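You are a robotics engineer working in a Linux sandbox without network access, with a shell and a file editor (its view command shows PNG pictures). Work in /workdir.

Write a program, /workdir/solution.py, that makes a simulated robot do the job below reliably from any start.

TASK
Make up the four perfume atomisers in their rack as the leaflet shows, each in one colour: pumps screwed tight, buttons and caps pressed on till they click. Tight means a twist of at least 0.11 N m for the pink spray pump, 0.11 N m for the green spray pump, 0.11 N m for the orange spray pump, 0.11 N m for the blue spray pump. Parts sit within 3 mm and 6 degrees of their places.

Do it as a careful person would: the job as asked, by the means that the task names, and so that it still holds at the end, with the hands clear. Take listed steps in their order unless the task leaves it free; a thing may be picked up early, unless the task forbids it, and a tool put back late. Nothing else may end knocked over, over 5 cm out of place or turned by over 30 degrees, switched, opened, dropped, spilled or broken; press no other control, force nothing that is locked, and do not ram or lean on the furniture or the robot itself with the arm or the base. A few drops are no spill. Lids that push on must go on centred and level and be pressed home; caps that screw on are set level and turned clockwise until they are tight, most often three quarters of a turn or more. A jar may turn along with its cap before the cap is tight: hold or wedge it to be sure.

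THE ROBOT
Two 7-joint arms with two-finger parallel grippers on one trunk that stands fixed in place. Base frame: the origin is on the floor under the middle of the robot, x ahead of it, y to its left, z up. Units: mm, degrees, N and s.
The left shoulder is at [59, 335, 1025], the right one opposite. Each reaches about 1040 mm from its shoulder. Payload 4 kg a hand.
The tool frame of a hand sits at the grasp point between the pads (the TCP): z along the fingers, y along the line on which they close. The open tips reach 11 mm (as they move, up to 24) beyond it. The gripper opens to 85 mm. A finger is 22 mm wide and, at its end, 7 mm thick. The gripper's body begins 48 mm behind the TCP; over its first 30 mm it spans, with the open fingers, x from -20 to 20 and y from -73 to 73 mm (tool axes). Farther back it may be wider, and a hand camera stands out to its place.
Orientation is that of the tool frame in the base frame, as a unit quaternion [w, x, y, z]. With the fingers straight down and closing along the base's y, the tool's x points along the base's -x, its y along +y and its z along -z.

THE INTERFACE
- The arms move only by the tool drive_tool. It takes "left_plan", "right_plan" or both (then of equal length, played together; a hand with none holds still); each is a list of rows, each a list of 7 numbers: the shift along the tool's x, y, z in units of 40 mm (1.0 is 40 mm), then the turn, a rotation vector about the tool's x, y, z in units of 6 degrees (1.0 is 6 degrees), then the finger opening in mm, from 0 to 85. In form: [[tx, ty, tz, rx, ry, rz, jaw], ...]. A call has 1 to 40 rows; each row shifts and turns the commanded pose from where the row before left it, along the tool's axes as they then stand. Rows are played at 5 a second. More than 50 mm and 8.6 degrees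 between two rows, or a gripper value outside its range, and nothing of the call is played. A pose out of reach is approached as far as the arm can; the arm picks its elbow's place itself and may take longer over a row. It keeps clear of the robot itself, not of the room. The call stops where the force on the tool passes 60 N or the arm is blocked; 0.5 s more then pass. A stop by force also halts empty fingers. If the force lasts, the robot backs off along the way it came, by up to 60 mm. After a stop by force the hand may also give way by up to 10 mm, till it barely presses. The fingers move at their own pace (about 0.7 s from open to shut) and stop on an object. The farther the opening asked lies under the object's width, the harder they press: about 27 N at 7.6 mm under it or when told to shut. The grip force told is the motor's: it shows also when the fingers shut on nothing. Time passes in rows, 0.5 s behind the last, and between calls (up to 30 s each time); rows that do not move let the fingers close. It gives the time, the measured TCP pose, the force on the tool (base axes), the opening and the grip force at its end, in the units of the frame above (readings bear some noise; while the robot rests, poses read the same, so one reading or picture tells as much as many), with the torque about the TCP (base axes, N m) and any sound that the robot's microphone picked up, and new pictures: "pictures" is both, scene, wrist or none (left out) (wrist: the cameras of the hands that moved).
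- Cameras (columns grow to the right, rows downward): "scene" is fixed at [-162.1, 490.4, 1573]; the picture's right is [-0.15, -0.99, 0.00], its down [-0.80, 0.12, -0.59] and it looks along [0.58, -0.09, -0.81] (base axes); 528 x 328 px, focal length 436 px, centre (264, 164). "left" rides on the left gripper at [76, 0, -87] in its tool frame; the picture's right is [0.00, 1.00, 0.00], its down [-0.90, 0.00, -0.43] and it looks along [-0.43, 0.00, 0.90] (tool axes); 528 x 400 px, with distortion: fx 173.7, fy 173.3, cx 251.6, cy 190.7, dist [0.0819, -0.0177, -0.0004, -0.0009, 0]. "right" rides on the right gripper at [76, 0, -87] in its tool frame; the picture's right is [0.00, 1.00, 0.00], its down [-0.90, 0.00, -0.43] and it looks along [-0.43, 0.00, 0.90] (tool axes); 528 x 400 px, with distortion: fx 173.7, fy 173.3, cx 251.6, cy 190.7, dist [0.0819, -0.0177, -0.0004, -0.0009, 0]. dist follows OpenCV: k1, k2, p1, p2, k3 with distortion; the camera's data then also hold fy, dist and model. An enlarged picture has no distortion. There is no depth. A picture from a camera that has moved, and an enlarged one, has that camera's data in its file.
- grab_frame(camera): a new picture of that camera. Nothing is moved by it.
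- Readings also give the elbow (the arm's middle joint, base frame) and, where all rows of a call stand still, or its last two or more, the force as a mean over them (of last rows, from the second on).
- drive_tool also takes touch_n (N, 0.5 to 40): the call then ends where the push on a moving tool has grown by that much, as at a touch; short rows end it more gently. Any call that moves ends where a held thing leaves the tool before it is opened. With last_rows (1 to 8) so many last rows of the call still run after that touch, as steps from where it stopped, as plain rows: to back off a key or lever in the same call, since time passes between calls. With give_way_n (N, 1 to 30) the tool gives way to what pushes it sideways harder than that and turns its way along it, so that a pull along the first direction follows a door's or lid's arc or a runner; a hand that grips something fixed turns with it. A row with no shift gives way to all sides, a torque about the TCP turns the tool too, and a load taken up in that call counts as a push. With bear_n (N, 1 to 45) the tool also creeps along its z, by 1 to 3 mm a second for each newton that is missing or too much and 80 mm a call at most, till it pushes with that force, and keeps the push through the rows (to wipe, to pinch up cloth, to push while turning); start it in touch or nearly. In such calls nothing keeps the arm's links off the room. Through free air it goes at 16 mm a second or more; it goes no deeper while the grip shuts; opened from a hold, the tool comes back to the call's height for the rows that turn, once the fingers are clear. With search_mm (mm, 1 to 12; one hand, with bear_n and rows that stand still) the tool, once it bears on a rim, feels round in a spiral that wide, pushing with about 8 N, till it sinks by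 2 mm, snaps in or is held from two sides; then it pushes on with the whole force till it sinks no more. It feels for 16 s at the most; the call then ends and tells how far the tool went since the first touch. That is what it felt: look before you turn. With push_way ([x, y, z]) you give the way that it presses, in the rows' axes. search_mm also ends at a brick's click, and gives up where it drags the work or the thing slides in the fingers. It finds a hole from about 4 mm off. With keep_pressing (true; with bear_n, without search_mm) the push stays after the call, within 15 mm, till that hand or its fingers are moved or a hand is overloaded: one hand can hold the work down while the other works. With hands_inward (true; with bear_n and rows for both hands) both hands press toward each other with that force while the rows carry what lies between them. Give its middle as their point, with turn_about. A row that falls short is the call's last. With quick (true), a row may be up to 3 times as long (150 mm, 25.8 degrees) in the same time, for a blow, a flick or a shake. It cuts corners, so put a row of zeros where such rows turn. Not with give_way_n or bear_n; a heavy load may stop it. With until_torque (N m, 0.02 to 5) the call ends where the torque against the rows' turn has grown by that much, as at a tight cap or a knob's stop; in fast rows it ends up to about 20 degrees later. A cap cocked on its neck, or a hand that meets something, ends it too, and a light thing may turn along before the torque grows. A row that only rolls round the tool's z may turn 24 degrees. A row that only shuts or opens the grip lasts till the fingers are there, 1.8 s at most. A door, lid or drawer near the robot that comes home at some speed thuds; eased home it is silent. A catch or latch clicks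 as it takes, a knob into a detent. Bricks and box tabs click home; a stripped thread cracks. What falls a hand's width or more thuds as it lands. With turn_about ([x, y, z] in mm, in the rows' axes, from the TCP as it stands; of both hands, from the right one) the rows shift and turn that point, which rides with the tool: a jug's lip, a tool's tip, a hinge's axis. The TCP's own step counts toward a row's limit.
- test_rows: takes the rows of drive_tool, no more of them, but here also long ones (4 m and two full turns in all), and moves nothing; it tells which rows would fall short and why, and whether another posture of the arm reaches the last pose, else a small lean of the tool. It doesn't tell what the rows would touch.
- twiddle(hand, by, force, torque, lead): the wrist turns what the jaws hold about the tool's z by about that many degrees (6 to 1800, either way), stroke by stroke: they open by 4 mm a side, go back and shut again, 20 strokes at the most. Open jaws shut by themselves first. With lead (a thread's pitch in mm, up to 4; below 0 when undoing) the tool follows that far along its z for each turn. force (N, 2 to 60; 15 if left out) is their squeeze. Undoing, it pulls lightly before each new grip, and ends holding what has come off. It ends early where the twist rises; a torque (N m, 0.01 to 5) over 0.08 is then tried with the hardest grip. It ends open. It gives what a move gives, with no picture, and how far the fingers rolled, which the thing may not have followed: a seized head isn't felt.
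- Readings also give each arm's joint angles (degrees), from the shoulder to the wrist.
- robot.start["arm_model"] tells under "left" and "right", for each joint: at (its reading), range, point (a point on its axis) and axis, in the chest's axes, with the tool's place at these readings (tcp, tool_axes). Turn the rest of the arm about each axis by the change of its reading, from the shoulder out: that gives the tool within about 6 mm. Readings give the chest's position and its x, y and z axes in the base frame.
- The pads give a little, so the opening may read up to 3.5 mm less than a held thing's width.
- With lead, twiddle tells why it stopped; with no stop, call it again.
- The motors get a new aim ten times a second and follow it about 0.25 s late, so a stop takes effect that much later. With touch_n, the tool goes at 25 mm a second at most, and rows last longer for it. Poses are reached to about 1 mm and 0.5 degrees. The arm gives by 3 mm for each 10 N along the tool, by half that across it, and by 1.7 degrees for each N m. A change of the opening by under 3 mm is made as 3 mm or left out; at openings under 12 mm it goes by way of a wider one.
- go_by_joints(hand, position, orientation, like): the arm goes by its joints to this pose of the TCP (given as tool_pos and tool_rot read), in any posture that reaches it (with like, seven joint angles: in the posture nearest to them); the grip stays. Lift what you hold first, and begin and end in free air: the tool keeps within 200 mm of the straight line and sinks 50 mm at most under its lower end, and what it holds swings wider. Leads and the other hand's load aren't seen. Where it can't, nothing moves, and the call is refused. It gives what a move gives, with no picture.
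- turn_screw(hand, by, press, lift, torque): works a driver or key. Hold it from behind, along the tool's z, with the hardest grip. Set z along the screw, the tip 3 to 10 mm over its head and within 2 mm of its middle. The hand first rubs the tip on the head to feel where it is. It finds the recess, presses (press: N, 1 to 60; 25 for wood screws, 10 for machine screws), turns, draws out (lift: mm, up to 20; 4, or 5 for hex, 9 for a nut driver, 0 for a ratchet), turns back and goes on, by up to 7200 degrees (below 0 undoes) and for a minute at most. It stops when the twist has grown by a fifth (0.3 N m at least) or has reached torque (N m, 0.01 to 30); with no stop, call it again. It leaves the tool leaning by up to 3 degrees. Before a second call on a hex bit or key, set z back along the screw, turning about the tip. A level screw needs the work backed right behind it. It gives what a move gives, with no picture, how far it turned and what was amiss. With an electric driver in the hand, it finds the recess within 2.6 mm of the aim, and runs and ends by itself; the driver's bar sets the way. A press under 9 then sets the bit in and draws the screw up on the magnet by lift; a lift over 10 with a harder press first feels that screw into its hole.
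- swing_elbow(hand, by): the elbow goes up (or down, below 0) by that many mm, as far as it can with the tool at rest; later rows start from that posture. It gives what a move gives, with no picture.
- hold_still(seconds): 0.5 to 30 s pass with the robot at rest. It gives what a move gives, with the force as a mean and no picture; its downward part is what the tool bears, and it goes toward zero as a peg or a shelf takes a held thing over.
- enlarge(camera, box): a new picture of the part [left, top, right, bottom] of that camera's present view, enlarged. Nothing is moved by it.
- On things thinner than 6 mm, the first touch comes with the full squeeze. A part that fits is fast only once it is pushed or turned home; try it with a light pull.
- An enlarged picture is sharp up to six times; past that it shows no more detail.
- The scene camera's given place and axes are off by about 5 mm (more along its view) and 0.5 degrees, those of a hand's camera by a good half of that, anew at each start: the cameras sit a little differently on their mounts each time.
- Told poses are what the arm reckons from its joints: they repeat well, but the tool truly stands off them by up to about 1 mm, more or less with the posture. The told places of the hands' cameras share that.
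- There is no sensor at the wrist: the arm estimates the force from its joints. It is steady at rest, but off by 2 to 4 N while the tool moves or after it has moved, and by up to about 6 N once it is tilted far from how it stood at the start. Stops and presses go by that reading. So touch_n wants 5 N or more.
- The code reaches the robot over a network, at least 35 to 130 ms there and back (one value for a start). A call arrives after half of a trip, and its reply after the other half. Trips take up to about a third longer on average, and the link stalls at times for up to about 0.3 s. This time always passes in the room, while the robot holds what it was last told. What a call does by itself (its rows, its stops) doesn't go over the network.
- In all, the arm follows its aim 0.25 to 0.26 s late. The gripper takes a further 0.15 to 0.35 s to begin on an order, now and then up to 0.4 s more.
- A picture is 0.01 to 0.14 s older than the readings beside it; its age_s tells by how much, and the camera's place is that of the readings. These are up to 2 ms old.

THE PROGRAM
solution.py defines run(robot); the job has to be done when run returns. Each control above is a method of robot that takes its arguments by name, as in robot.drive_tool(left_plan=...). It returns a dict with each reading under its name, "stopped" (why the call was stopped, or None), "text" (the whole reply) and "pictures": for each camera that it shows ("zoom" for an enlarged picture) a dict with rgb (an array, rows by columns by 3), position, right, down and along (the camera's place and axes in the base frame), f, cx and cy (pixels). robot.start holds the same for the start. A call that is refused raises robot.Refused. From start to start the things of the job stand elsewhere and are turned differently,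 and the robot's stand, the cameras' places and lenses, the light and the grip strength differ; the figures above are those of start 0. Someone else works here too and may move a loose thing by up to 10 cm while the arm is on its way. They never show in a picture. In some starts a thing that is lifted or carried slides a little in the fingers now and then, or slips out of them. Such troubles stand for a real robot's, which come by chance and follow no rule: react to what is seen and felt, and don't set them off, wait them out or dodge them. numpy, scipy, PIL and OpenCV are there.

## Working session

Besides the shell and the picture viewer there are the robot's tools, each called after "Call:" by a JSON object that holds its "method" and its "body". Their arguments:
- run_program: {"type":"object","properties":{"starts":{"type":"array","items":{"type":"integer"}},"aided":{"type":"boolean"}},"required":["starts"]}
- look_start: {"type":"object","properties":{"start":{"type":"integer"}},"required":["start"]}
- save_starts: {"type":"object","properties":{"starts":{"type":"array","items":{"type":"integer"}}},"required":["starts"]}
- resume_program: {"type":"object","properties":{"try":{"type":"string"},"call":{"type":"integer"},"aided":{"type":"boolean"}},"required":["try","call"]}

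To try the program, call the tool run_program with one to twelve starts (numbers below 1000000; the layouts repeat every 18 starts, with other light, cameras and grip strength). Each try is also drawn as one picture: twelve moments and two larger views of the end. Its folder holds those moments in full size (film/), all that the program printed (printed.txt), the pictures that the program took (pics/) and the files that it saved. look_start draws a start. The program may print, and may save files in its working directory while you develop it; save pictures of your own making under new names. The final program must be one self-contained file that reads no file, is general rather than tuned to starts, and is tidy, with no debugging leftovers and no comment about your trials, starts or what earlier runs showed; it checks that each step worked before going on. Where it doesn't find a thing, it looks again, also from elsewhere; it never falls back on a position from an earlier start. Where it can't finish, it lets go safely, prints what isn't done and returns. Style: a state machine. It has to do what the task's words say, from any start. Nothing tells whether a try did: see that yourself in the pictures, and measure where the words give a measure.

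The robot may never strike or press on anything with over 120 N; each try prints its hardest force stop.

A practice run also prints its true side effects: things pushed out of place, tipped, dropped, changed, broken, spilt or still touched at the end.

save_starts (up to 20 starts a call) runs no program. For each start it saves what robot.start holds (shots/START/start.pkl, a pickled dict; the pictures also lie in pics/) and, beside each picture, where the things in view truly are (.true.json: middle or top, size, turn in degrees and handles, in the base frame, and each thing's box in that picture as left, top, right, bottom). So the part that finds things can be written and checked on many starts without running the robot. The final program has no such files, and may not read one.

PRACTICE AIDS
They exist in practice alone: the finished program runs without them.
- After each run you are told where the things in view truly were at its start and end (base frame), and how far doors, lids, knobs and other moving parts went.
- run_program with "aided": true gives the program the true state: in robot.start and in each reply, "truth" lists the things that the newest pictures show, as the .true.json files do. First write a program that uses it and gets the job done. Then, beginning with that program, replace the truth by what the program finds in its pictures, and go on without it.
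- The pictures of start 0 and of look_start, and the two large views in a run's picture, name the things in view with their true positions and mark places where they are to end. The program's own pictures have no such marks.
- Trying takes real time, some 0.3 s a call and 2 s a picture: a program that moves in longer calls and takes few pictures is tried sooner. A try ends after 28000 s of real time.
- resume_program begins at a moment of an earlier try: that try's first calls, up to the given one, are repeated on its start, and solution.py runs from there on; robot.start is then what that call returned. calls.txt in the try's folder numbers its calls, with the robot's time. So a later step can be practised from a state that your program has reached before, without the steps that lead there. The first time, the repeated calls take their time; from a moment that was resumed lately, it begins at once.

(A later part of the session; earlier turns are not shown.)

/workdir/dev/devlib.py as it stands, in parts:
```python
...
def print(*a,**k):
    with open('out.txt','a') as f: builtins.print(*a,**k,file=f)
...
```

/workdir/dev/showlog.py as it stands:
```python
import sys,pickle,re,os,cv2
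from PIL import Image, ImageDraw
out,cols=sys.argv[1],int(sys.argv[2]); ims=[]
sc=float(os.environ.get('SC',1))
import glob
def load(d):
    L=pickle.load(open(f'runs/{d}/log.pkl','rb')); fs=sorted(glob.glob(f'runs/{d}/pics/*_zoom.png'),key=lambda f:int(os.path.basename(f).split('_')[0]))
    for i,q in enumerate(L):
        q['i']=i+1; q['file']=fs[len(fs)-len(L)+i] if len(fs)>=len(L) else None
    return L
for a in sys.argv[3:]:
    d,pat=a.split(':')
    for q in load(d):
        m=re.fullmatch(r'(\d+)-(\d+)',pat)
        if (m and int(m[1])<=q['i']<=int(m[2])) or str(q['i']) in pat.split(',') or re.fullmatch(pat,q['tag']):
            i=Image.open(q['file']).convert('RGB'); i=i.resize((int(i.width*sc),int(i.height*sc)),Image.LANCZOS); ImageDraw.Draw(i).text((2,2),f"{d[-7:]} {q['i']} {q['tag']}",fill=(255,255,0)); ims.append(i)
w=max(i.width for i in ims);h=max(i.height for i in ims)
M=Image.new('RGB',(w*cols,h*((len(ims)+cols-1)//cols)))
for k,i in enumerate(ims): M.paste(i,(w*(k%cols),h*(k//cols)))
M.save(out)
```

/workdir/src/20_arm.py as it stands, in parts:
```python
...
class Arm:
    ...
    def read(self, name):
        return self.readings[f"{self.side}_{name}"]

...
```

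```bash
cd /workdir; cat > dev/scr.py <<'E'
import re,sys
for r in sys.argv[1:]:
    L=open(f'runs/{r}/out.txt').read().splitlines()
    def T(l):
        m=re.search(r' T \[([^\]]*)\] g (\S+) (\S+)',l); return (float(m[1].split()[2]),float(m[2]),float(m[3])) if m else (9,0,0)
    s=''
    for i,l in enumerate(L):
        if l.startswith('== screw'): s+=f'\n{r} {l} {L[i+1].strip()[15:]}\n   '
        if 'until_torque' in l:
            m=re.search(r'stopped in row (\d+)',l); n=re.search(r' n(\d+) ',l)[1]
            s+=f"{(m[1]+'/'+n) if m else '-'}:{(T(l)[0]-T(L[i-1])[0])*100:.0f},{(T(l)[0]-T(L[i+1])[0])*100:.0f} "
            g=T(l)[2]
        if 'SCREW' in l or l.startswith('== check') and 'pump' in l: s+=f' grip {g} | '+l
    print(s)
E
python3 dev/scr.py 015_start{0,1,2,3}
```

```text
015_start0 == screw pink pump t=364.2 left [33. 12.] stroke 90
   -:25,4 -:16,3 -:-13,1 -:12,7 7/12:25,0 -:3,1 -:0,2 -:2,3 -:13,2 -:16,3 -:8,-2 -:22,2 12/20:9,-1 -:10,14 -:6,10 -:5,10 6/20:12,0 -:19,11 13/20:17,0 6/20:-4,-1 13/20:14,0 -:3,8 6/20:15,1 5/20:17,0  grip 14.1 | == check pink pump t=604.2
015_start0 == screw green pump t=636.3 left [25. 12.] stroke 90
   -:0,1 -:9,1 -:10,3 -:2,-1 -:18,2 -:7,1 -:3,-1 -:4,2 -:1,1 -:3,1 -:8,2 18/20:16,-1 -:-4,4 -:18,2 -:29,9 15/20:17,0 7/20:2,1 14/20:21,-1 6/20:11,0 -:9,3 6/20:11,1 4/20:14,1  grip 14.3 | == check green pump t=857.9
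015_start0 == screw orange pump t=908.0 left [18. 12.] stroke 90
   -:-11,0 -:1,-2 -:7,0 -:11,1 -:-1,5 -:-3,1 -:13,0 -:-3,-3 -:2,1 -:17,-2 -:4,-1 -:17,16 -:7,10 -:16,12 4/20:8,0 16/20:13,-2 4/20:14,0 15/20:16,1 6/20:12,1 -:11,13 -:4,11 3/20:19,1 -:3,3 16/20:17,-1 6/20:12,-1  grip 14.5 | orange pump, SCREW: it turns without getting tight
015_start0 == screw orange pump t=1157.1 left [18. 12.] stroke 90
   -:13,13 4/12:18,1 -:9,11 3/12:12,0 9/12:7,-2 -:15,5 -:11,13 -:20,17 9/12:15,-1 -:9,10 4/12:6,0 3/12:21,0  grip 14.5 | orange pump, SCREW: it jams after 716 degrees
015_start0 == screw orange pump t=1271.9 left [18. 12.] stroke 90
   -:-3,8 5/12:9,-1 4/12:19,-1 -:2,5 7/20:12,0 -:13,6 6/20:17,0 6/20:16,0  grip 14.8 | == check orange pump t=1344.8
015_start0 == screw blue pump t=1393.4 left [12. 12.] stroke 90
   -:7,2 -:4,0 -:6,-4 -:17,1 -:6,-2 -:7,1 -:9,1 -:-6,1 -:9,-1 -:4,-1 -:2,2 20/20:22,0 -:13,9 -:1,5 14/20:14,-1 -:17,11 9/20:22,0 6/20:10,1 -:7,8 15/20:11,-2 -:11,9 15/20:10,-1 -:16,8  grip 14.6 | blue pump, SCREW: it turns without getting tight
015_start0 == screw blue pump t=1643.2 left [12. 12.] stroke 90
   -:1,4 7/12:15,0 -:25,13 -:22,7 -:7,10 9/12:20,-1 -:18,17 4/12:16,-5 12/12:6,-1 -:19,5 -:-1,10 3/12:15,0 -:13,7 7/20:13,1 -:13,10 -:20,9 15/20:8,0 6/20:4,0 8/20:5,0 16/20:9,0 6/20:15,0 5/20:14,0  grip 14.0 | == check blue pump t=1851.1

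015_start1 == screw pink pump t=324.9 right [26. 20.] stroke 90
   -:-26,-19 -:9,-5 -:-3,5 -:-4,1 -:12,12 -:-10,0 -:-1,-16 -:-6,5 -:11,33 10/12:-14,-5 -:3,3 -:4,-12 3/20:20,0 -:-14,10 9/20:20,0 9/20:-1,0 2/20:10,2 3/20:-3,-1  grip 16.6 | == check pink pump t=493.4
015_start1 == screw green pump t=526.7 right [21. 12.] stroke 90
   -:-3,1 3/12:26,0 -:16,3 5/12:8,0 3/12:15,0 -:-26,6 -:0,12 3/12:15,-1 -:-12,2 -:9,0 -:17,3 -:-26,13 -:-8,-2 -:-1,1 -:2,-1 -:-4,-10 5/20:10,1 3/20:-18,0  grip 15.1 | == check green pump t=689.6
015_start1 == screw orange pump t=740.5 right [17. 12.] stroke 90
   -:-5,-16 -:0,2 -:5,-1 -:19,24 -:14,9 -:13,1 -:-2,2 -:-4,10 -:19,1 -:1,-14 13/20:14,-1 7/20:15,1 -:4,-6 5/20:-7,-2 10/20:-6,0 3/20:34,1 -:-12,12 3/20:-10,-1 3/20:5,4  grip 16.4 | == check orange pump t=922.3
015_start1 == screw blue pump t=974.0 right [11. 12.] stroke 90
   3/12:13,-1 -:-10,-3 -:21,8 -:-1,2 -:-11,-13 -:-8,2 -:-17,7 -:8,6 3/12:13,0 -:-1,-10 -:-2,13 -:-1,6 9/20:-3,0 -:-12,-10 -:-11,4 3/20:13,0 8/20:-24,-19 3/20:25,1 -:-7,2 9/20:0,2 -:-5,8 3/20:-3,-1 4/20:-20,2  grip 16.5 | == check blue pump t=1185.1

015_start2 == screw green pump t=688.6 right [25. 12.] stroke 90
   -:-10,12 -:4,1 -:16,4 -:10,20 -:-7,0 -:0,0 -:-9,-2 -:23,3 12/12:31,-1 -:1,5 -:-5,1 20/20:23,7 6/20:10,0 -:1,0 5/20:19,0 8/20:13,0 3/20:22,0 -:-8,4 15/20:14,0 -:4,5 3/20:25,0 -:-42,7 -:-9,7 8/20:9,-1 3/20:1,1 -:-9,-4 17/20:5,-1  grip 19.2 | green pump, SCREW: it turns without getting tight
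015_start2 == screw green pump t=959.2 right [25. 12.] stroke 90
   -:0,1 3/12:-25,-8 3/12:7,-2  grip 19.9 | green pump, SCREW: it jams after 104 degrees
015_start2 == screw green pump t=990.0 right [25. 12.] stroke 90
   -:-7,7 -:-3,7 6/12:-9,0 -:-32,7 6/12:0,0 10/12:10,0 3/12:24,-6 -:1,6 -:-9,5 3/12:5,-3 3/12:12,-7  grip 19.5 | green pump, SCREW: it jams after 718 degrees
015_start2 == screw orange pump t=1136.2 right [21. 12.] stroke 90
   -:-18,2 -:-23,-3 -:-6,-3 -:3,-12 -:-21,-14 4/12:13,0 -:19,7 -:13,-2 -:-14,-4 -:6,3 12/12:11,-1 -:0,2 4/20:15,1 -:16,15 6/20:11,0 -:-2,6 -:-12,4 16/20:-3,0 -:19,5 -:-12,4 -:-15,4 3/20:6,0 19/20:10,0 14/20:32,-1 -:-6,-8  grip 19.8 | orange pump, SCREW: it turns without getting tight
015_start2 == screw orange pump t=1399.4 right [21. 12.] stroke 90
   12/12:3,-4 -:19,5 5/12:10,0 5/12:0,-4 3/12:0,-2 -:4,6 3/12:19,0 -:-3,7 5/12:11,1 3/12:4,-6 -:-8,8 -:-16,3 8/12:7,-9 4/12:12,0 -:8,3 7/12:9,1 3/12:3,0 3/20:21,-2  grip 20.3 | == check orange pump t=1543.1
015_start2 == screw blue pump t=1572.7 right [16. 12.] stroke 90
   -:0,2 12/12:25,-5 -:-19,-6 -:6,17 5/12:20,-1 -:-5,1 -:5,-2 -:-1,0 -:12,4 5/12:30,-1 -:16,0 -:1,7 -:21,0 8/20:11,-1 8/20:11,0 7/20:-1,-2 -:1,5 8/20:-1,1 -:-7,-5 9/20:-8,-1 9/20:17,-1 -:10,11 3/20:6,1 -:4,6 -:-18,5 -:-9,8 -:-6,7  grip 19.8 | blue pump, SCREW: it turns without getting tight
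015_start2 == screw blue pump t=1837.1 right [16. 12.] stroke 90
   -:-6,3 11/12:16,2 5/12:31,-1 3/12:-2,-4 6/12:16,1 -:-9,4 10/12:7,0 -:9,6 7/12:4,-1 -:-7,5 5/12:14,1 -:-1,3 -:-4,5 6/12:3,1 18/20:22,0 -:14,5 -:-4,7 3/20:1,1 -:0,12 7/20:10,0 3/20:17,0  grip 20.1 | == check blue pump t=2028.2
015_start2 == screw green pump t=2031.5 right [25. 12.] stroke 90
   -:-12,6 -:16,10 -:-5,10 -:-10,9 -:-13,16 -:-2,3 18/20:19,0 -:-13,3 8/20:24,5 -:13,4 -:-2,4 4/20:35,-1 -:-34,3 -:9,8  grip 19.3 | green pump, SCREW: it turns without getting tight
015_start2 == screw green pump t=2193.8 right [25. 12.] stroke 90
   3/12:0,1 -:-11,5 2/12:11,-6 6/12:3,-1 3/12:15,-3 -:-3,-4 3/12:1,-8 -:-26,2 3/12:-8,-1 4/12:2,0  grip 18.4 | green pump, SCREW: it jams after 361 degrees
015_start2 == screw green pump t=2270.2 right [25. 12.] stroke 90
   3/12:2,-9 -:-7,5 -:-16,0 -:2,3 10/12:6,1 11/12:3,-6 -:-14,7 -:-12,-2 -:-5,5 3/20:25,-1 -:-10,10 3/20:8,-1 9/20:6,1 10/20:14,1 3/20:15,0 3/20:3,0  grip 20.3 | == check green pump t=2414.2

015_start3 == screw pink pump t=549.9 left [40. 12.] stroke 90
   -:-2,3 -:-12,2 10/12:15,0 -:-6,0 -:-10,0 -:-2,1 -:-15,-2 -:11,1 -:14,8 -:7,1 -:-25,1 -:17,0 15/20:-1,0 3/20:23,1 -:-8,5 4/20:15,0 8/20:7,1 -:3,9 8/20:-8,-1 7/20:13,1 3/20:5,0  grip 17.8 | == check pink pump t=737.2
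015_start3 == screw green pump t=770.8 left [33. 12.] stroke 90
   -:-5,1 -:13,1 -:29,2 3/12:26,-1 3/12:20,-1  grip 19.2 | green pump, SCREW: it jams after 294 degrees
015_start3 == screw green pump t=821.2 left [33. 12.] stroke 90
   -:4,-1 8/12:0,0 -:-1,0 -:14,2 -:1,0 -:4,2 -:15,7 -:-9,4 -:5,4 -:24,7 8/20:7,0 15/20:17,0 8/20:13,0 -:-11,5 6/20:11,0 5/20:16,1  grip 17.8 | == check green pump t=973.9
015_start3 == screw blue pump t=1005.1 left [20. 12.] stroke 90
   -:6,1 12/12:31,2 -:-25,0 -:-4,0 -:16,1 -:15,3 4/12:3,0 -:-11,-3 -:-17,3 4/12:30,0 -:4,2 -:22,0 -:2,-7 14/20:17,1 6/20:-2,0 13/20:2,-1 7/20:19,1 -:1,7 7/20:1,-1 15/20:11,5 -:20,8 3/20:25,1 4/20:21,0  grip 17.5 | == check blue pump t=1205.0
```

```bash
cd /workdir; for r in 010_start16 011_start11 013_start16 013_start2; do echo $r; grep -v "^  #" runs/$r/out.txt | grep -v "^TRUTH \(cap\|button\)" | cut -c1-110 | grep -n "" | sed -n '1,400p' | grep -i "stroke\|step\|tight\|crack\|twid" | awk '{printf "%s | ", $0} END{print ""}' | cut -c1-5000; done; sed -n 1,200p dev/e6.py | grep -n -i -B3 -A25 "stroke" | head -70
```

```text
010_start16
11:STROKE 0 None -80.1 [-0.3   3.93 -0.9 ] T [0.03, -0.05, -0.23] F [ 0.3  3.3 -0.9]  | 12:STROKE 1 stopped in row 5 (right hand): the torque grew by the amount asked; the commanded pose is now the mea | 
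011_start11

013_start16
12:TRUTH stroke 0 True 3 3 g16.0 ([823.0, -15.0, 770.0], -76.0, 90, [754.0, 787.0]) e [0. 0. 0.] [ 0.1  1.  -1.4] | 13:TRUTH stroke 1 True 5 8 g0.0 ([823.0, -15.0, 770.0], -76.0, 90, [754.0, 787.0]) e [0. 0. 0.] [0.4 0.1 3.8] [-0 | 14:TRUTH stroke 2 True 3 11 g16.0 ([823.0, -15.0, 770.0], -76.0, 90, [754.0, 787.0]) e [0. 0. 0.] [ 2.   2.  -0.6 | 
013_start2
13:TRUTH stroke 0 False 90 90 g24.4 ([722.0, -19.0, 820.0], -160.0, 2, [784.0, 856.0]) e [-1.39  0.89 -5.55] [2.  | 14:TRUTH stroke 1 False 90 180 g24.4 ([722.0, -19.0, 819.0], 111.0, 2, [783.0, 855.0]) e [-1.59  0.35 -5.37] [-0. | 15:TRUTH stroke 2 False 90 270 g24.4 ([722.0, -19.0, 818.0], 20.0, 2, [783.0, 854.0]) e [-1.81  0.51 -5.09] [-0.6 | 16:TRUTH stroke 3 False 90 359 g24.9 ([723.0, -19.0, 818.0], -63.0, 1, [782.0, 854.0]) e [-2.12  1.74 -4.41] [-1. | 17:TRUTH stroke 4 False 90 449 g24.9 ([723.0, -19.0, 817.0], -150.0, 1, [782.0, 853.0]) e [-1.67  1.29 -4.13] [0. | 18:TRUTH stroke 5 True 35 484 g24.9 ([723.0, -18.0, 817.0], 177.0, 0, [782.0, 853.0]) e [0. 0. 0.] [ 1.  -0.3  3. | 19:TRUTH stroke 6 False 90 574 g24.9 ([723.0, -19.0, 817.0], 87.0, 0, [781.0, 852.0]) e [ 0.32  0.24 -0.31] [-1.  | 20:TRUTH stroke 7 False 90 664 g24.9 ([723.0, -19.0, 816.0], -3.0, 0, [781.0, 852.0]) e [0.1  0.69 0.25] [0.8 0.3 | 21:TRUTH stroke 8 False 90 754 g24.9 ([723.0, -19.0, 816.0], -93.0, 1, [780.0, 851.0]) e [0.55 0.59 0.01] [1.5 1. | 22:TRUTH stroke 9 False 90 844 g24.9 ([723.0, -19.0, 815.0], 178.0, 0, [780.0, 851.0]) e [0.3  0.34 0.4 ] [1.  1. | 23:TRUTH stroke 10 False 90 934 g24.9 ([723.0, -19.0, 815.0], 88.0, 0, [779.0, 850.0]) e [0.7  0.06 0.28] [2.  0. | 24:TRUTH stroke 11 False 90 1024 g24.9 ([723.0, -19.0, 814.0], -2.0, 1, [779.0, 850.0]) e [0.24 0.31 0.24] [0.9 0 | 25:TRUTH stroke 12 True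 58 1082 g24.9 ([723.0, -19.0, 814.0], -59.0, 0, [778.0, 849.0]) e [0. 0. 0.] [-0.7 -1.    | 26:TRUTH stroke 13 True 16 1098 g24.9 ([723.0, -19.0, 814.0], -60.0, 0, [778.0, 849.0]) e [0. 0. 0.] [ 1.2 -1.1   | 
```

```bash
cd /workdir; grep -v "^  #" runs/011_start11/out.txt | cut -c1-140 | sed -n '8,200p' | grep -i "TRUTH\|tq\|^[A-Z]" | tail -48; echo;  grep -v "^  #" runs/011_start2/out.txt | tail -5 | cut -c1-200; grep -n "stroke 1[1-3]" -B4 runs/013_start2/out.txt | sed -e 's/ q \[[^]]*\]//' | cut -c1-220
```

```text
FIT neck [-0.81 -0.53  0.  ] yaw -90.03 support 0.96
FIT pump [-0.3   0.54 -0.  ] yaw -90.0 support 0.97
TRUTH hover ([723.0, -146.0, 872.0], -90.0, 0) ([723.0, -147.0, 798.0], -90.0, 0)
DOWN [0.31 0.37 2.6 ]
TRUTH down ([724.0, -146.0, 826.0], -90.0, 0) ([723.0, -147.0, 798.0], -90.0, 0)
TOUCH [ 0.81  0.37 -0.1 ]
TRUTH touch ([724.0, -146.0, 823.0], -90.0, 0) ([724.0, -147.0, 798.0], -90.0, 0)
BEAR [ 1.01  0.27 -0.1 ]
TRUTH bear ([724.0, -146.0, 823.0], -90.0, 0) ([724.0, -147.0, 798.0], -90.0, 0)
TW [-0.19  1.07 -7.3 ]
TRUTH tw ([724.0, -147.0, 819.0], 180.0, 0) ([724.0, -147.0, 798.0], -92.0, 0)
TW [ 0.11  0.97 -7.7 ]
TRUTH tw ([723.0, -146.0, 819.0], 90.0, 0) ([723.0, -146.0, 798.0], -91.0, 0)
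TW [ 0.61  0.27 -8.  ]
TRUTH tw ([723.0, -146.0, 818.0], 0.0, 0) ([723.0, -146.0, 798.0], -91.0, 0)
TW [ 0.31 -0.13 -9.9 ]
TRUTH tw ([723.0, -146.0, 816.0], 0.0, 0) ([723.0, -146.0, 798.0], -92.0, 0)
TW [  0.51  -0.43 -11.2 ]
TRUTH tw ([723.0, -146.0, 814.0], 2.0, 0) ([723.0, -146.0, 798.0], -92.0, 0)
TW [  0.81  -0.13 -11.5 ]
TRUTH tw ([723.0, -146.0, 814.0], -96.0, 0) ([723.0, -146.0, 798.0], -92.0, 0)
TW [  0.61  -0.23 -11.5 ]
TRUTH tw ([723.0, -146.0, 814.0], -96.0, 0) ([723.0, -146.0, 798.0], -92.0, 0)
TW [  0.61  -0.23 -11.5 ]
TRUTH tw ([723.0, -146.0, 814.0], -97.0, 0) ([723.0, -146.0, 798.0], -92.0, 0)
TRUTH end ([723.0, -146.0, 814.0], -97.0, 0) ([723.0, -146.0, 798.0], -92.0, 0)

green
FREE lean 15
small rows
FREE lean 0
small rows
152-  #129 drive r n13 t=235.1 p [721.7 -22.3 844.9] e [-0.09 -0.03 -0.21] F [-0.7 -0.2  0.9] T [ 0.23 -0.13 -0.09] g 33.6 0.1  
153-  #130 hold_ r n0 t=236.1 p [721.5 -22.2 845. ] e [-0.29  0.07 -0.11] F [-0.5 -0.7  1.1] T [ 0.3  -0.13 -0.1 ] g 33.6 0.1 {'seconds': 0.5} 
154-  #131 drive r n1 t=237.3 p [721.7 -22.3 845.1] e [-0.09 -0.03 -0.01] F [-0.3 -0.8  1.1] T [ 0.3  -0.09 -0.1 ] g 24.9 32.6  
155-  #132 drive r n15 t=240.8 p [719.6 -17.6 844.9] e [0.24 0.31 0.24] F [0.9 0.1 0.1] T [ 0.21 -0.31 -0.19] g 24.9 33.1 {'until_torque': 0.3} 
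156:  #133 pic22 stroke 11 False 90 1024 g24.9
157:TRUTH stroke 11 False 90 1024 g24.9 ([723.0, -19.0, 814.0], -2.0, 1, [779.0, 850.0]) e [0.24 0.31 0.24] [0.9 0.1 0.1] [0.21, -0.31, -0.19]
--
159-  #135 drive r n13 t=245.0 p [721.8 -22.8 845.1] e [ 0.04 -0.45  0.27] F [-2.6  0.1  0.8] T [ 0.02 -0.47 -0.38] g 33.9 0.1  
160-  #136 hold_ r n0 t=246.1 p [721.5 -22.8 845.3] e [-0.26 -0.45  0.47] F [-2.3 -0.1  0.8] T [ 0.06 -0.43 -0.37] g 33.9 0.0 {'seconds': 0.5} 
161-  #137 drive r n1 t=247.5 p [721.6 -22.8 845. ] e [-0.16 -0.45  0.17] F [-1.7  0.4  1.4] T [-0.11 -0.33 -0.3 ] g 24.9 32.5  
162-  #138 drive r n15 t=251.0 p [719.9 -20.2 844.8] e [ 0.61 -2.25  0.01] F [-0.7 -1.   1.4] T [ 0.27 -0.21 -0.25] g 24.9 32.5 {'until_torque': 0.3} ['stopped in row 11 (right hand): the torque grew by the amount asked;
163:  #139 pic23 stroke 12 True 58 1082 g24.9
164:TRUTH stroke 12 True 58 1082 g24.9 ([723.0, -19.0, 814.0], -59.0, 0, [778.0, 849.0]) e [0. 0. 0.] [-0.7 -1.   1.4] [0.27, -0.21, -0.25]
--
166-  #141 drive r n13 t=255.6 p [721.  -22.1 844.2] e [-0.74  0.18 -0.55] F [ 0.6 -1.4 -0.3] T [ 0.19  0.01 -0.16] g 33.6 0.1  
167-  #142 hold_ r n0 t=256.6 p [721.  -21.9 844.6] e [-0.74  0.38 -0.15] F [ 0.5 -1.4 -0.4] T [ 0.2   0.   -0.16] g 33.6 0.1 {'seconds': 0.5} 
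168-  #143 drive r n1 t=257.8 p [721.7 -21.9 844.8] e [-0.04  0.38  0.05] F [ 1.3 -0.1  0.6] T [-0.01 -0.09 -0.2 ] g 24.9 33.2  
169-  #144 drive r n15 t=259.2 p [720.9 -22.  844.8] e [ 1.6  -4.1   0.09] F [ 1.2 -1.1  1.5] T [0.32 0.   0.03] g 24.9 33.2 {'until_torque': 0.3} ['stopped in row 5 (right hand): the torque grew by the amount asked; the
170:  #145 pic24 stroke 13 True 16 1098 g24.9
171:TRUTH stroke 13 True 16 1098 g24.9 ([723.0, -19.0, 814.0], -60.0, 0, [778.0, 849.0]) e [0. 0. 0.] [ 1.2 -1.1  1.5] [0.32, 0.0, 0.03]
```

```bash
cd /workdir; grep -n "twidd" runs/011_start11/out.txt | sed -e 's/ q \[[^]]*\]//' -e 's/ e \[[^]]*\]//'| cut -c1-420; grep -v "^  #" runs/010_start2/out.txt | grep "STEP\|STROKE" | head -60 | cut -c1-90 | tail -45; grep -n "0\.[5-8]" runs/010_start11/printed.txt | head -5;  grep -v "^  #" runs/010_start11/out.txt | tail -40 | cut -c1-100
```

```text
83:  #67 twidd r n0 t=107.4 p [ 722.9 -145.5  847.3] F [-1.2 -1.7  0.6] T [ 0.3  -0.16  0.02] g 38.1 0.0 {'by': 90, 'force': 15, 'torque': 0.15, 'lead': 2} ['fingers rolled: 90.0', 'strokes: 2']
87:  #69 twidd r n0 t=122.5 p [ 723.2 -145.6  846.9] F [-0.8 -1.7  0.3] T [ 0.29 -0.05  0.09] g 37.6 0.1 {'by': 90, 'force': 15, 'torque': 0.15, 'lead': 2} ['fingers rolled: 90.0', 'strokes: 2']
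91:  #71 twidd r n0 t=137.0 p [ 723.7 -146.3  846.6] F [-0.1 -0.5 -0.9] T [ 0.28 -0.17  0.03] g 37.6 0.1 {'by': 90, 'force': 15, 'torque': 0.15, 'lead': 2} ['fingers rolled: 90.0', 'strokes: 2']
95:  #73 twidd r n0 t=169.2 p [ 723.4 -146.7  844.7] F [-0.9  1.   0.6] T [-0.22 -0.04 -0.01] g 37.6 0.1 {'by': 360, 'force': 15, 'torque': 0.15, 'lead': 2} ['fingers rolled: 360.0', 'strokes: 3']
99:  #75 twidd r n0 t=201.7 p [ 723.6 -147.   843.4] F [ 0.6 -0.9 -0.1] T [0.11 0.02 0.25] g 37.6 0.0 {'by': 360, 'force': 15, 'torque': 0.15, 'lead': 2} ['fingers rolled: 360.0', 'strokes: 3']
103:  #77 twidd r n0 t=227.7 p [ 723.9 -146.7  843.1] F [-0.4 -1.8 -0.1] T [ 0.17 -0.12  0.15] g 37.1 0.0 {'by': 360, 'force': 15, 'torque': 0.25, 'lead': 2} ['fingers rolled: 102.0', 'strokes: 3', 'stopped: the twist at the wrist rose to the torque asked for']
107:  #79 twidd r n0 t=241.7 p [ 723.7 -146.8  843.1] F [-0.4 -2.8 -0.6] T [0.54 0.   0.09] g 36.5 0.1 {'by': 360, 'force': 15, 'torque': 0.4, 'lead': 2} ['fingers rolled: 29.0', 'strokes: 2', 'stopped: the twist at the wrist rose to the torque asked for']
111:  #81 twidd r n0 t=281.4 p [ 723.7 -146.8  843.1] F [ 0.4 -1.9  0. ] T [0.3  0.03 0.04] g 36.8 0.0 {'by': 360, 'force': 15, 'torque': 0.8, 'lead': 2} ['fingers rolled: 90.0', 'strokes: 5', 'stopped: it turns too hard, or the strokes slip, at about 0.48 N m']
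STEP 3 16 [ 1.57 -2.2   3.7 ] T [0.18, -0.14, -0.24] F [-0.5 -0.7  1.8] 
STEP 3 32 [ 0.97 -1.1   3.5 ] T [0.52, -0.42, -0.16] F [-1.9 -2.6  0.8] 
STEP 3 48 [0.57 0.1  3.6 ] T [0.05, -0.32, -0.26] F [-1.  -1.2 -1.1] 
STEP 3 64 [0.57 1.   3.5 ] T [0.08, -0.02, -0.13] F [-0.2 -2.1  1.4] 
STEP 3 80 [0.57 2.6  3.4 ] T [0.32, -0.16, -0.27] F [-0.9 -2.   0.4] 
STEP 4 16 [ 3.17 -1.8   9.5 ] T [0.11, -0.1, -0.21] F [-1.9 -1.2  4.7] 
STEP 4 32 [ 2.37 -0.7   9.6 ] T [0.17, 0.01, -0.14] F [-1.4 -1.5  3.7] 
STEP 4 48 [1.57 0.5  9.5 ] T [0.1, -0.64, -0.13] F [-2.5  0.5  3.7] 
STEP 4 64 [1.57 2.   9.2 ] T [0.26, -0.31, -0.15] F [-1.  -1.1  3.5] 
STEP 4 80 [1.27 3.3  9.3 ] T [0.05, -0.03, -0.17] F [-0.5 -0.7  4.6] 
STEP 5 16 [ 2.57 -2.2  10.  ] T [-0.25, 0.21, -0.17] F [-0.1  0.5  1.6] 
STEP 5 32 [ 1.77 -0.7   9.8 ] T [-0.18, 0.14, -0.15] F [-0.7  0.   1.2] 
STEP 5 48 [ 1.17 -0.2   9.9 ] T [0.05, -0.08, -0.1] F [ 0.5  0.3 -0.9] 
STEP 5 64 [1.07 1.2  9.9 ] T [0.15, -0.27, -0.07] F [-1.5 -1.1 -1. ] 
STEP 5 80 [0.67 2.8  9.5 ] T [-0.08, 0.08, -0.33] F [ 1.4 -0.5  0. ] 
STEP 6 16 [ 3.07 -1.3  16.4 ] T [0.01, 0.13, -0.1] F [-1.1  0.8  3.7] 
STEP 6 32 [ 2.17 -0.3  16.3 ] T [0.32, -0.1, -0.08] F [-0.8 -1.9  3.3] 
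STEP 6 48 [ 1.97  1.1  16.1 ] T [0.26, -0.04, -0.08] F [-1.1 -2.2  3.3] 
STEP 6 64 [ 1.87  2.3  16.1 ] T [0.01, -0.42, -0.11] F [-2.8 -0.3  3.4] 
STEP 6 80 [ 1.97  3.2  16.  ] T [0.15, -0.18, -0.02] F [-1.9 -1.2  5.1] 
STEP 7 16 [ 3.77 -1.7  18.2 ] T [0.07, -0.15, -0.12] F [-0.6  0.3  0.8] 
STEP 7 32 [ 2.77 -0.3  18.2 ] T [0.24, -0.06, -0.24] F [ 0.  -0.6  1.1] 
STEP 7 48 [ 1.87  0.8  18.1 ] T [0.05, 0.0, -0.14] F [-0.2  0.8  1.3] 
STEP 7 64 [ 1.77  1.7  18.3 ] T [0.04, -0.12, -0.04] F [-0.6  0.3  0.9] 
STEP 7 80 [ 1.87  2.8  17.7 ] T [0.07, -0.2, -0.21] F [-0.4  0.3 -0.6] 
STEP 8 16 [ 3.27 -1.9  24.1 ] T [0.24, -0.05, -0.23] F [-0.9 -1.6  1.6] 
STEP 8 32 [ 2.97 -0.4  23.5 ] T [0.31, 0.0, -0.17] F [-0.3 -1.   1.4] 
STEP 8 48 [ 2.47  1.1  23.9 ] T [0.23, -0.02, -0.17] F [-0.4 -0.7  0.7] 
STEP 8 64 [ 1.97  2.1  23.9 ] T [0.11, -0.13, -0.07] F [-0.7 -0.7  0.3] 
STEP 8 80 [ 2.47  3.1  23.6 ] T [0.24, 0.1, -0.1] F [ 0.4 -1.7  1.4] 
STEP 9 16 [ 3.87 -1.3  30.  ] T [0.1, -0.2, -0.16] F [-0.2 -1.1  1.1] 
STEP 9 32 [ 3.37 -0.6  30.2 ] T [0.28, 0.02, -0.17] F [ 1.  -0.8  0.8] 
STEP 9 48 [ 2.27  0.5  30.5 ] T [0.12, -0.28, -0.19] F [-0.9  0.6 -1. ] 
STEP 9 64 [ 2.67  1.8  30.4 ] T [0.12, -0.21, -0.23] F [-1.6 -0.4  1.5] 
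STEP 9 80 [ 2.87  3.1  30.3 ] T [0.18, 0.04, -0.05] F [ 1.1 -0.8 -1.6] 
STEP 10 16 [ 4.27 -1.3  36.9 ] T [0.12, -0.42, -0.18] F [-1.3 -0.8  0.4] 
STEP 10 32 [ 3.47 -0.6  37.7 ] T [-0.12, -0.21, -0.22] F [-0.7  0.4  0.2] 
STEP 10 48 [ 2.77  1.2  37.4 ] T [0.07, -0.29, -0.23] F [-0.3 -0.1 -0.2] 
STEP 10 64 [ 2.47  2.3  37.  ] T [0.12, -0.19, -0.16] F [-1.3  0.   0. ] 
STEP 10 80 [ 2.97  4.   37.3 ] T [0.04, -0.05, -0.2] F [-0.5  0.2 -0.4] 
STEP 11 16 [ 4.97 -1.1  44.8 ] T [0.24, 0.11, -0.06] F [ 0.5 -1.4  0.8] 
STEP 11 32 [ 3.97 -0.3  45.3 ] T [0.04, 0.02, -0.2] F [-0.5 -0.2  1.3] 
STEP 11 48 [ 3.07  0.7  45.2 ] T [0.0, -0.14, -0.09] F [-0.4 -0.6 -0.2] 
STEP 11 64 [ 3.47  2.1  44.8 ] T [0.39, -0.02, -0.18] F [-0.5 -1.5 -0.1] 
STEP 11 80 [ 3.17  3.   44.7 ] T [0.16, 0.18, -0.2] F [ 0.  -1.   1.4] 
like [-12.07  20.56   0.    95.82  -4.11  49.01  14.37]
cam None
cam [ 0.05 -0.21  4.09]
blue
FIT rack [-0.08  1.04 -2.74] yaw -90.18 support 0.85
FIT vial [-0.78  1.48 -0.  ] yaw -73.5 support 0.69
```

```bash
cd /workdir; grep -n -v "^  #" runs/015_start2/out.txt | sed -n '1,175p' | grep -v "camera_offset\|take_in\|slide_onto" | grep -i "pink vial\|==\|pink" | cut -c1-190 | head -70
```

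```text
1:== find_rack pink vial t=0.0
17:   board [685.11 -47.81 759.96] -89.76507436705784 ['pink', 'green', 'orange', 'blue']
18:== survey pink vial t=22.9
38:      pink vial mid[682.27 225.31 789.96] st0 yaw-3 top34 sc0.89 d0.9 faced=False TRUE ([681.0, 224.0, 788.0], 176.0, 0)
40:      pink button mid[551.5    2.18 765.46] st0 yaw-0 top-57 sc0.95 d0.9 faced=False TRUE ([550.0, 2.0, 763.0], -145.0, 0)
49:      pink pump mid[ 706.53 -279.7   816.46] st0 yaw-0 top-159 sc0.80 d0.9 faced=False TRUE ([706.0, -283.0, 798.0], -90.0, 0)
51:      pink cap mid[ 547.8  -206.86  773.46] st0 yaw-0 top-81 sc0.96 d0.9 faced=False TRUE ([548.0, -210.0, 771.0], 46.0, 0)
52:== seek pink vial t=41.2
61:   -> pink vial mid[681.14 224.82 789.96] st0 yaw-3 top146 sc0.95 d4.5 faced=False TRUE ([681.0, 224.0, 788.0], 176.0, 0)
62:== face pink vial t=47.4
68:    [settle<find_front] sup 0.44 pink vial mid[682.94 226.41 789.96] st0 yaw-4 top88 sc0.95 d4.5 faced=False TRUE ([681.0, 224.0, 788.0], 176.0, 0) 
76:    [settle<find_front] sup 0.71 pink vial mid[679.34 223.79 789.96] st0 yaw-3 top-148 sc0.95 d4.5 faced=False TRUE ([681.0, 224.0, 788.0], 176.0, 0) 
79:   -> pink vial mid[681.14 224.82 789.96] st0 yaw-3 top146 sc0.95 d4.5 faced=False TRUE ([681.0, 224.0, 788.0], 176.0, 0)
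80:== pick pink vial t=54.5
85:    [settle<pick] sup 0.60 pink vial mid[681.61 224.4  789.96] st0 yaw-3 top-41 sc0.95 d4.5 faced=False TRUE ([681.0, 224.0, 788.0], 176.0, 0) 
93:== set_down pink vial t=63.8
102:== seek pink vial t=71.5
110:   -> pink vial mid[618.92 278.1  789.96] st0 yaw85 top-115 sc0.98 d4.5 faced=False TRUE ([619.0, 277.0, 788.0], 174.0, 0)
111:== face pink vial t=73.9
117:    [settle<find_front] sup 0.68 pink vial mid[619.27 277.   789.96] st0 yaw84 top-146 sc0.98 d4.5 faced=False TRUE ([619.0, 277.0, 788.0], 174.0, 0) 
125:    [settle<find_front] sup 0.58 pink vial mid[617.6  279.86 789.96] st0 yaw84 top-169 sc0.98 d4.5 faced=False TRUE ([619.0, 277.0, 788.0], 174.0, 0) 
128:   -> pink vial mid[618.92 278.1  789.96] st0 yaw85 top-115 sc0.98 d4.5 faced=False TRUE ([619.0, 277.0, 788.0], 174.0, 0)
129:== pick pink vial t=80.9
134:    [settle<pick] sup 0.63 pink vial mid[619.49 277.6  789.96] st0 yaw85 top-126 sc0.98 d4.5 faced=False TRUE ([619.0, 277.0, 788.0], 174.0, 0) 
142:== set_down pink vial t=89.8
151:== seek pink vial t=97.0
159:   -> pink vial mid[618.54 278.12 789.96] st0 yaw84 top-118 sc0.99 d4.5 faced=False TRUE ([618.0, 277.0, 788.0], 174.0, 0)
160:== face pink vial t=99.4
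166:    [settle<find_front] sup 0.68 pink vial mid[618.93 277.22 789.96] st0 yaw84 top-146 sc0.99 d4.5 faced=False TRUE ([618.0, 277.0, 788.0], 174.0, 0) 
174:    [settle<find_front] sup 0.55 pink vial mid[617.3  279.91 789.96] st0 yaw84 top-146 sc0.99 d4.5 faced=False TRUE ([618.0, 277.0, 788.0], 174.0, 0) 
177:   -> pink vial mid[618.54 278.12 789.96] st0 yaw84 top-118 sc0.99 d4.5 faced=False TRUE ([618.0, 277.0, 788.0], 174.0, 0)
178:== pick pink vial t=106.5
183:    [settle<pick] sup 0.62 pink vial mid[618.95 277.91 789.96] st0 yaw85 top-125 sc0.99 d4.5 faced=False TRUE ([618.0, 277.0, 788.0], 174.0, 0) 
191:== set_down pink vial t=115.9
200:== seek pink vial t=123.2
208:   -> pink vial mid[619.11 277.75 789.96] st0 yaw-5 top-153 sc0.97 d4.5 faced=False TRUE ([619.0, 277.0, 788.0], 175.0, 0)
209:== face pink vial t=125.5
215:    [settle<find_front] sup 0.70 pink vial mid[619.63 276.46 789.96] st0 yaw-5 top-147 sc0.97 d4.5 faced=False TRUE ([619.0, 277.0, 788.0], 175.0, 0) 
223:    [settle<find_front] sup 0.53 pink vial mid[617.95 279.8  789.96] st0 yaw-4 top155 sc0.97 d4.5 faced=False TRUE ([619.0, 277.0, 788.0], 175.0, 0) 
226:   -> pink vial mid[619.11 277.75 789.96] st0 yaw-5 top-153 sc0.97 d4.5 faced=False TRUE ([619.0, 277.0, 788.0], 175.0, 0)
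227:== pick pink vial t=132.7
232:    [settle<pick] sup 0.62 pink vial mid[619.81 277.39 789.96] st0 yaw-4 top-105 sc0.97 d4.5 faced=False TRUE ([619.0, 277.0, 788.0], 175.0, 0) 
240:== set_down pink vial t=142.3
249:== seek pink vial t=149.6
257:   -> pink vial mid[619.35 278.03 789.96] st0 yaw85 top-114 sc0.98 d4.5 faced=False TRUE ([619.0, 277.0, 788.0], 175.0, 0)
258:== face pink vial t=152.0
264:    [settle<find_front] sup 0.71 pink vial mid[619.58 277.21 789.96] st0 yaw85 top-154 sc0.98 d4.5 faced=False TRUE ([619.0, 277.0, 788.0], 175.0, 0) 
272:    [settle<find_front] sup 0.55 pink vial mid[618.2  279.79 789.96] st0 yaw85 top-174 sc0.98 d4.5 faced=False TRUE ([619.0, 277.0, 788.0], 175.0, 0) 
275:   -> pink vial mid[619.35 278.03 789.96] st0 yaw85 top-114 sc0.98 d4.5 faced=False TRUE ([619.0, 277.0, 788.0], 175.0, 0)
276:== pick pink vial t=159.1
281:    [settle<pick] sup 0.61 pink vial mid[619.81 277.62 789.96] st0 yaw85 top-117 sc0.98 d4.5 faced=False TRUE ([619.0, 277.0, 788.0], 175.0, 0) 
289:== set_down pink vial t=168.5
298:== seek pink vial t=176.0
306:   -> pink vial mid[619.14 277.5  789.96] st0 yaw84 top-118 sc0.99 d4.5 faced=False TRUE ([619.0, 277.0, 788.0], 174.0, 0)
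307:== face pink vial t=178.3
313:    [settle<find_front] sup 0.68 pink vial mid[619.4  276.73 789.96] st0 yaw85 top-149 sc0.99 d4.5 faced=False TRUE ([619.0, 277.0, 788.0], 174.0, 0) 
321:    [settle<find_front] sup 0.58 pink vial mid[617.95 279.29 789.96] st0 yaw84 top-146 sc0.99 d4.5 faced=False TRUE ([619.0, 277.0, 788.0], 174.0, 0) 
```

```bash
cd /workdir; grep "find_mark" runs/015_start{0,1,2,3}/out.txt | cut -c10-120 | awk '{$2="";print}' | uniq | grep -v "start2.*None of \[" | head -90 | awk '{printf "%s | ", $0} END{print ""}' | sed 's/rt\([0-9]\).out.txt:/\1/g'; grep "find_mark" runs/015_start2/out.txt | head -6; SC=0.6 python3 dev/showlog.py dev/a.png 4 '015_start2:10-25'
```

```text
sta0  None of [180, 270] pale [0. 0.11] | sta0  0.0 of [0, 90] pale [0.67 0.14] | sta0  0.0 of [0] pale [0.59] | sta0  None of [180, 270] pale [0. 0.03] | sta0  0.0 of [0, 90] pale [0.86 0. ] | sta0  0.0 of [0] pale [0.53] | sta0  None of [0, 90] pale [0.02 0.12] | sta0  180.0 of [180, 270] pale [0.46 0.06] | sta0  0.0 of [0] pale [0.55] | sta0  None of [180, 270] pale [0. 0.12] | sta0  0.0 of [0, 270] pale [1. 0.13] | sta0  None of [90, 180] pale [0.2 0.14] | sta0  0.0 of [0, 270] pale [1. 0.34] | sta0  None of [0, 90] pale [0.15 0. ] | sta0  270.0 of [180, 270] pale [0.09 1. ] | sta0  0.0 of [0] pale [0.92] | sta0  None of 30 pale 0.009865164756774902 | sta0  None of 29 pale 0.008790254592895508 | sta0  144.80216576941743 of 30 pale 0.8884260654449463 | sta0  None of 30 pale 0.27184540033340454 | sta0  None of 29 pale 0.0 | sta0  338.107852577115 of 30 pale 0.963348925113678 | sta0  None of 29 pale 0.03136336803436279 | sta0  None of 30 pale 0.013644218444824219 | sta0  72.05677540292591 of 30 pale 0.9329085350036621 | sta0  -2.6400864587710067 of 30 pale 1.0 | sta1  None of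 [0, 270] pale [0.07 0.01] | sta1  None of [180, 270] pale [0.05 0.09] | sta1  0.0 of [0] pale [0.61] | sta1  0.0 of [0, 90] pale [1. 0.24] | sta1  0.0 of [0, 90] pale [0.98 0.16] | sta1  0.0 of [0] pale [0.8] | sta1  0.0 of [0, 90] pale [0.71 0.14] | sta1  0.0 of [0] pale [0.59] | sta1  90.0 of [0, 90] pale [0.11 1. ] | sta1  None of [90, 180] pale [0.17 0.13] | sta1  270.0 of [0, 270] pale [0.13 1. ] | sta1  0.0 of [0] pale [0.88] | sta1  None of 30 pale 0.02875155210494995 | sta1  None of 30 pale 0.0832970142364502 | sta1  None of 30 pale 0.0 | sta1  None of 30 pale 0.08489477634429932 | sta1  184.1381107400793 of 29 pale 0.8390132784843445 | sta1  183.16679979859268 of 30 pale 0.8863850235939026 | sta1  None of 29 pale 0.008076131343841553 | sta1  None of 29 pale 0.0 | sta1  181.29652809113836 of 30 pale 0.8735955953598022 | sta1  182.54653546145786 of 30 pale 0.8830946683883667 | sta1  None of 30 pale 0.0 | sta1  173.0686587106433 of 29 pale 1.0 | sta1  None of 30 pale 0.0 | sta1  None of 29 pale 0.0 | sta1  171.39243442847211 of 30 pale 1.0 | sta1  None of 30 pale 0.0 | sta1  33.60900655529831 of 30 pale 0.9566185474395752 | sta1  275.75984674391725 of 29 pale 1.0 | sta2  180.0 of [180, 270] pale [0.77 0.16] | sta2  0.0 of [0] pale [0.75] | sta2  90.0 of [0, 90] pale [0.1 0.46] | sta2  0.0 of [0] pale [0.52] | sta2  90.0 of [90, 180] pale [1. 0.11] | sta2  180.0 of [90, 180] pale [0.16 1. ] | sta2  0.0 of [0] pale [0.83] | sta2  None of 30 pale 0.0 | sta2  183.4338482003841 of 30 pale 1.0 | sta2  None of 29 pale 0.0652691125869751 | sta2  248.14353792863938 of 30 pale 0.8795132040977478 | sta2  None of 30 pale 0.0 | sta2  247.22084432620898 of 30 pale 0.8478664755821228 | sta2  None of 30 pale 0.008099913597106934 | sta2  None of 30 pale 0.05294257402420044 | sta2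  258.277929622348 of 29 pale 1.0 | sta2  255.81219903897653 of 30 pale 1.0 | sta3  90.0 of [0, 90] pale [0.1 0.58] | sta3  0.0 of [0] pale [0.49] | sta3  None of [0, 90] pale [0.17 0. ] | sta3  270.0 of [180, 270] pale [0.15 0.77] | sta3  0.0 of [0] pale [0.84] | sta3  0.0 of [0, 270] pale [0.69 0.16] | sta3  None of [90, 180] pale [0.17 0.12] | sta3  0.0 of [0, 270] pale [0.65 0.12] | sta3  0.0 of [0, 90] pale [0.67 0. ] | sta3  None of [0, 90] pale [0.12 0. ] | sta3  180.0 of [180, 270] pale [1. 0.04] | sta3  0.0 of [0] pale [0.95] | sta3  None of [90, 180] pale [0.12 0.1 ] | sta3  0.0 of [0, 270] pale [0.62 0.12] | sta3  0.0 of [0, 90] pale [0.68 0. ] | sta3  270.0 of [0, 270] pale [0.11 0.63] | sta3  None of [0] pale [0.41] | 
    [find_mark<find_front] None of [90, 180] pale [0.13 0.42] 
    [find_mark<find_front] None of [0, 270] pale [0.06 0.04] 
    [find_mark<find_front] None of [0, 270] pale [0.13 0.17] 
    [find_mark<find_front] None of [90, 180] pale [0.38 0.1 ] 
    [find_mark<find_front] None of [0, 270] pale [0.15 0.17] 
    [find_mark<find_front] None of [90, 180] pale [0.33 0.1 ] 
```

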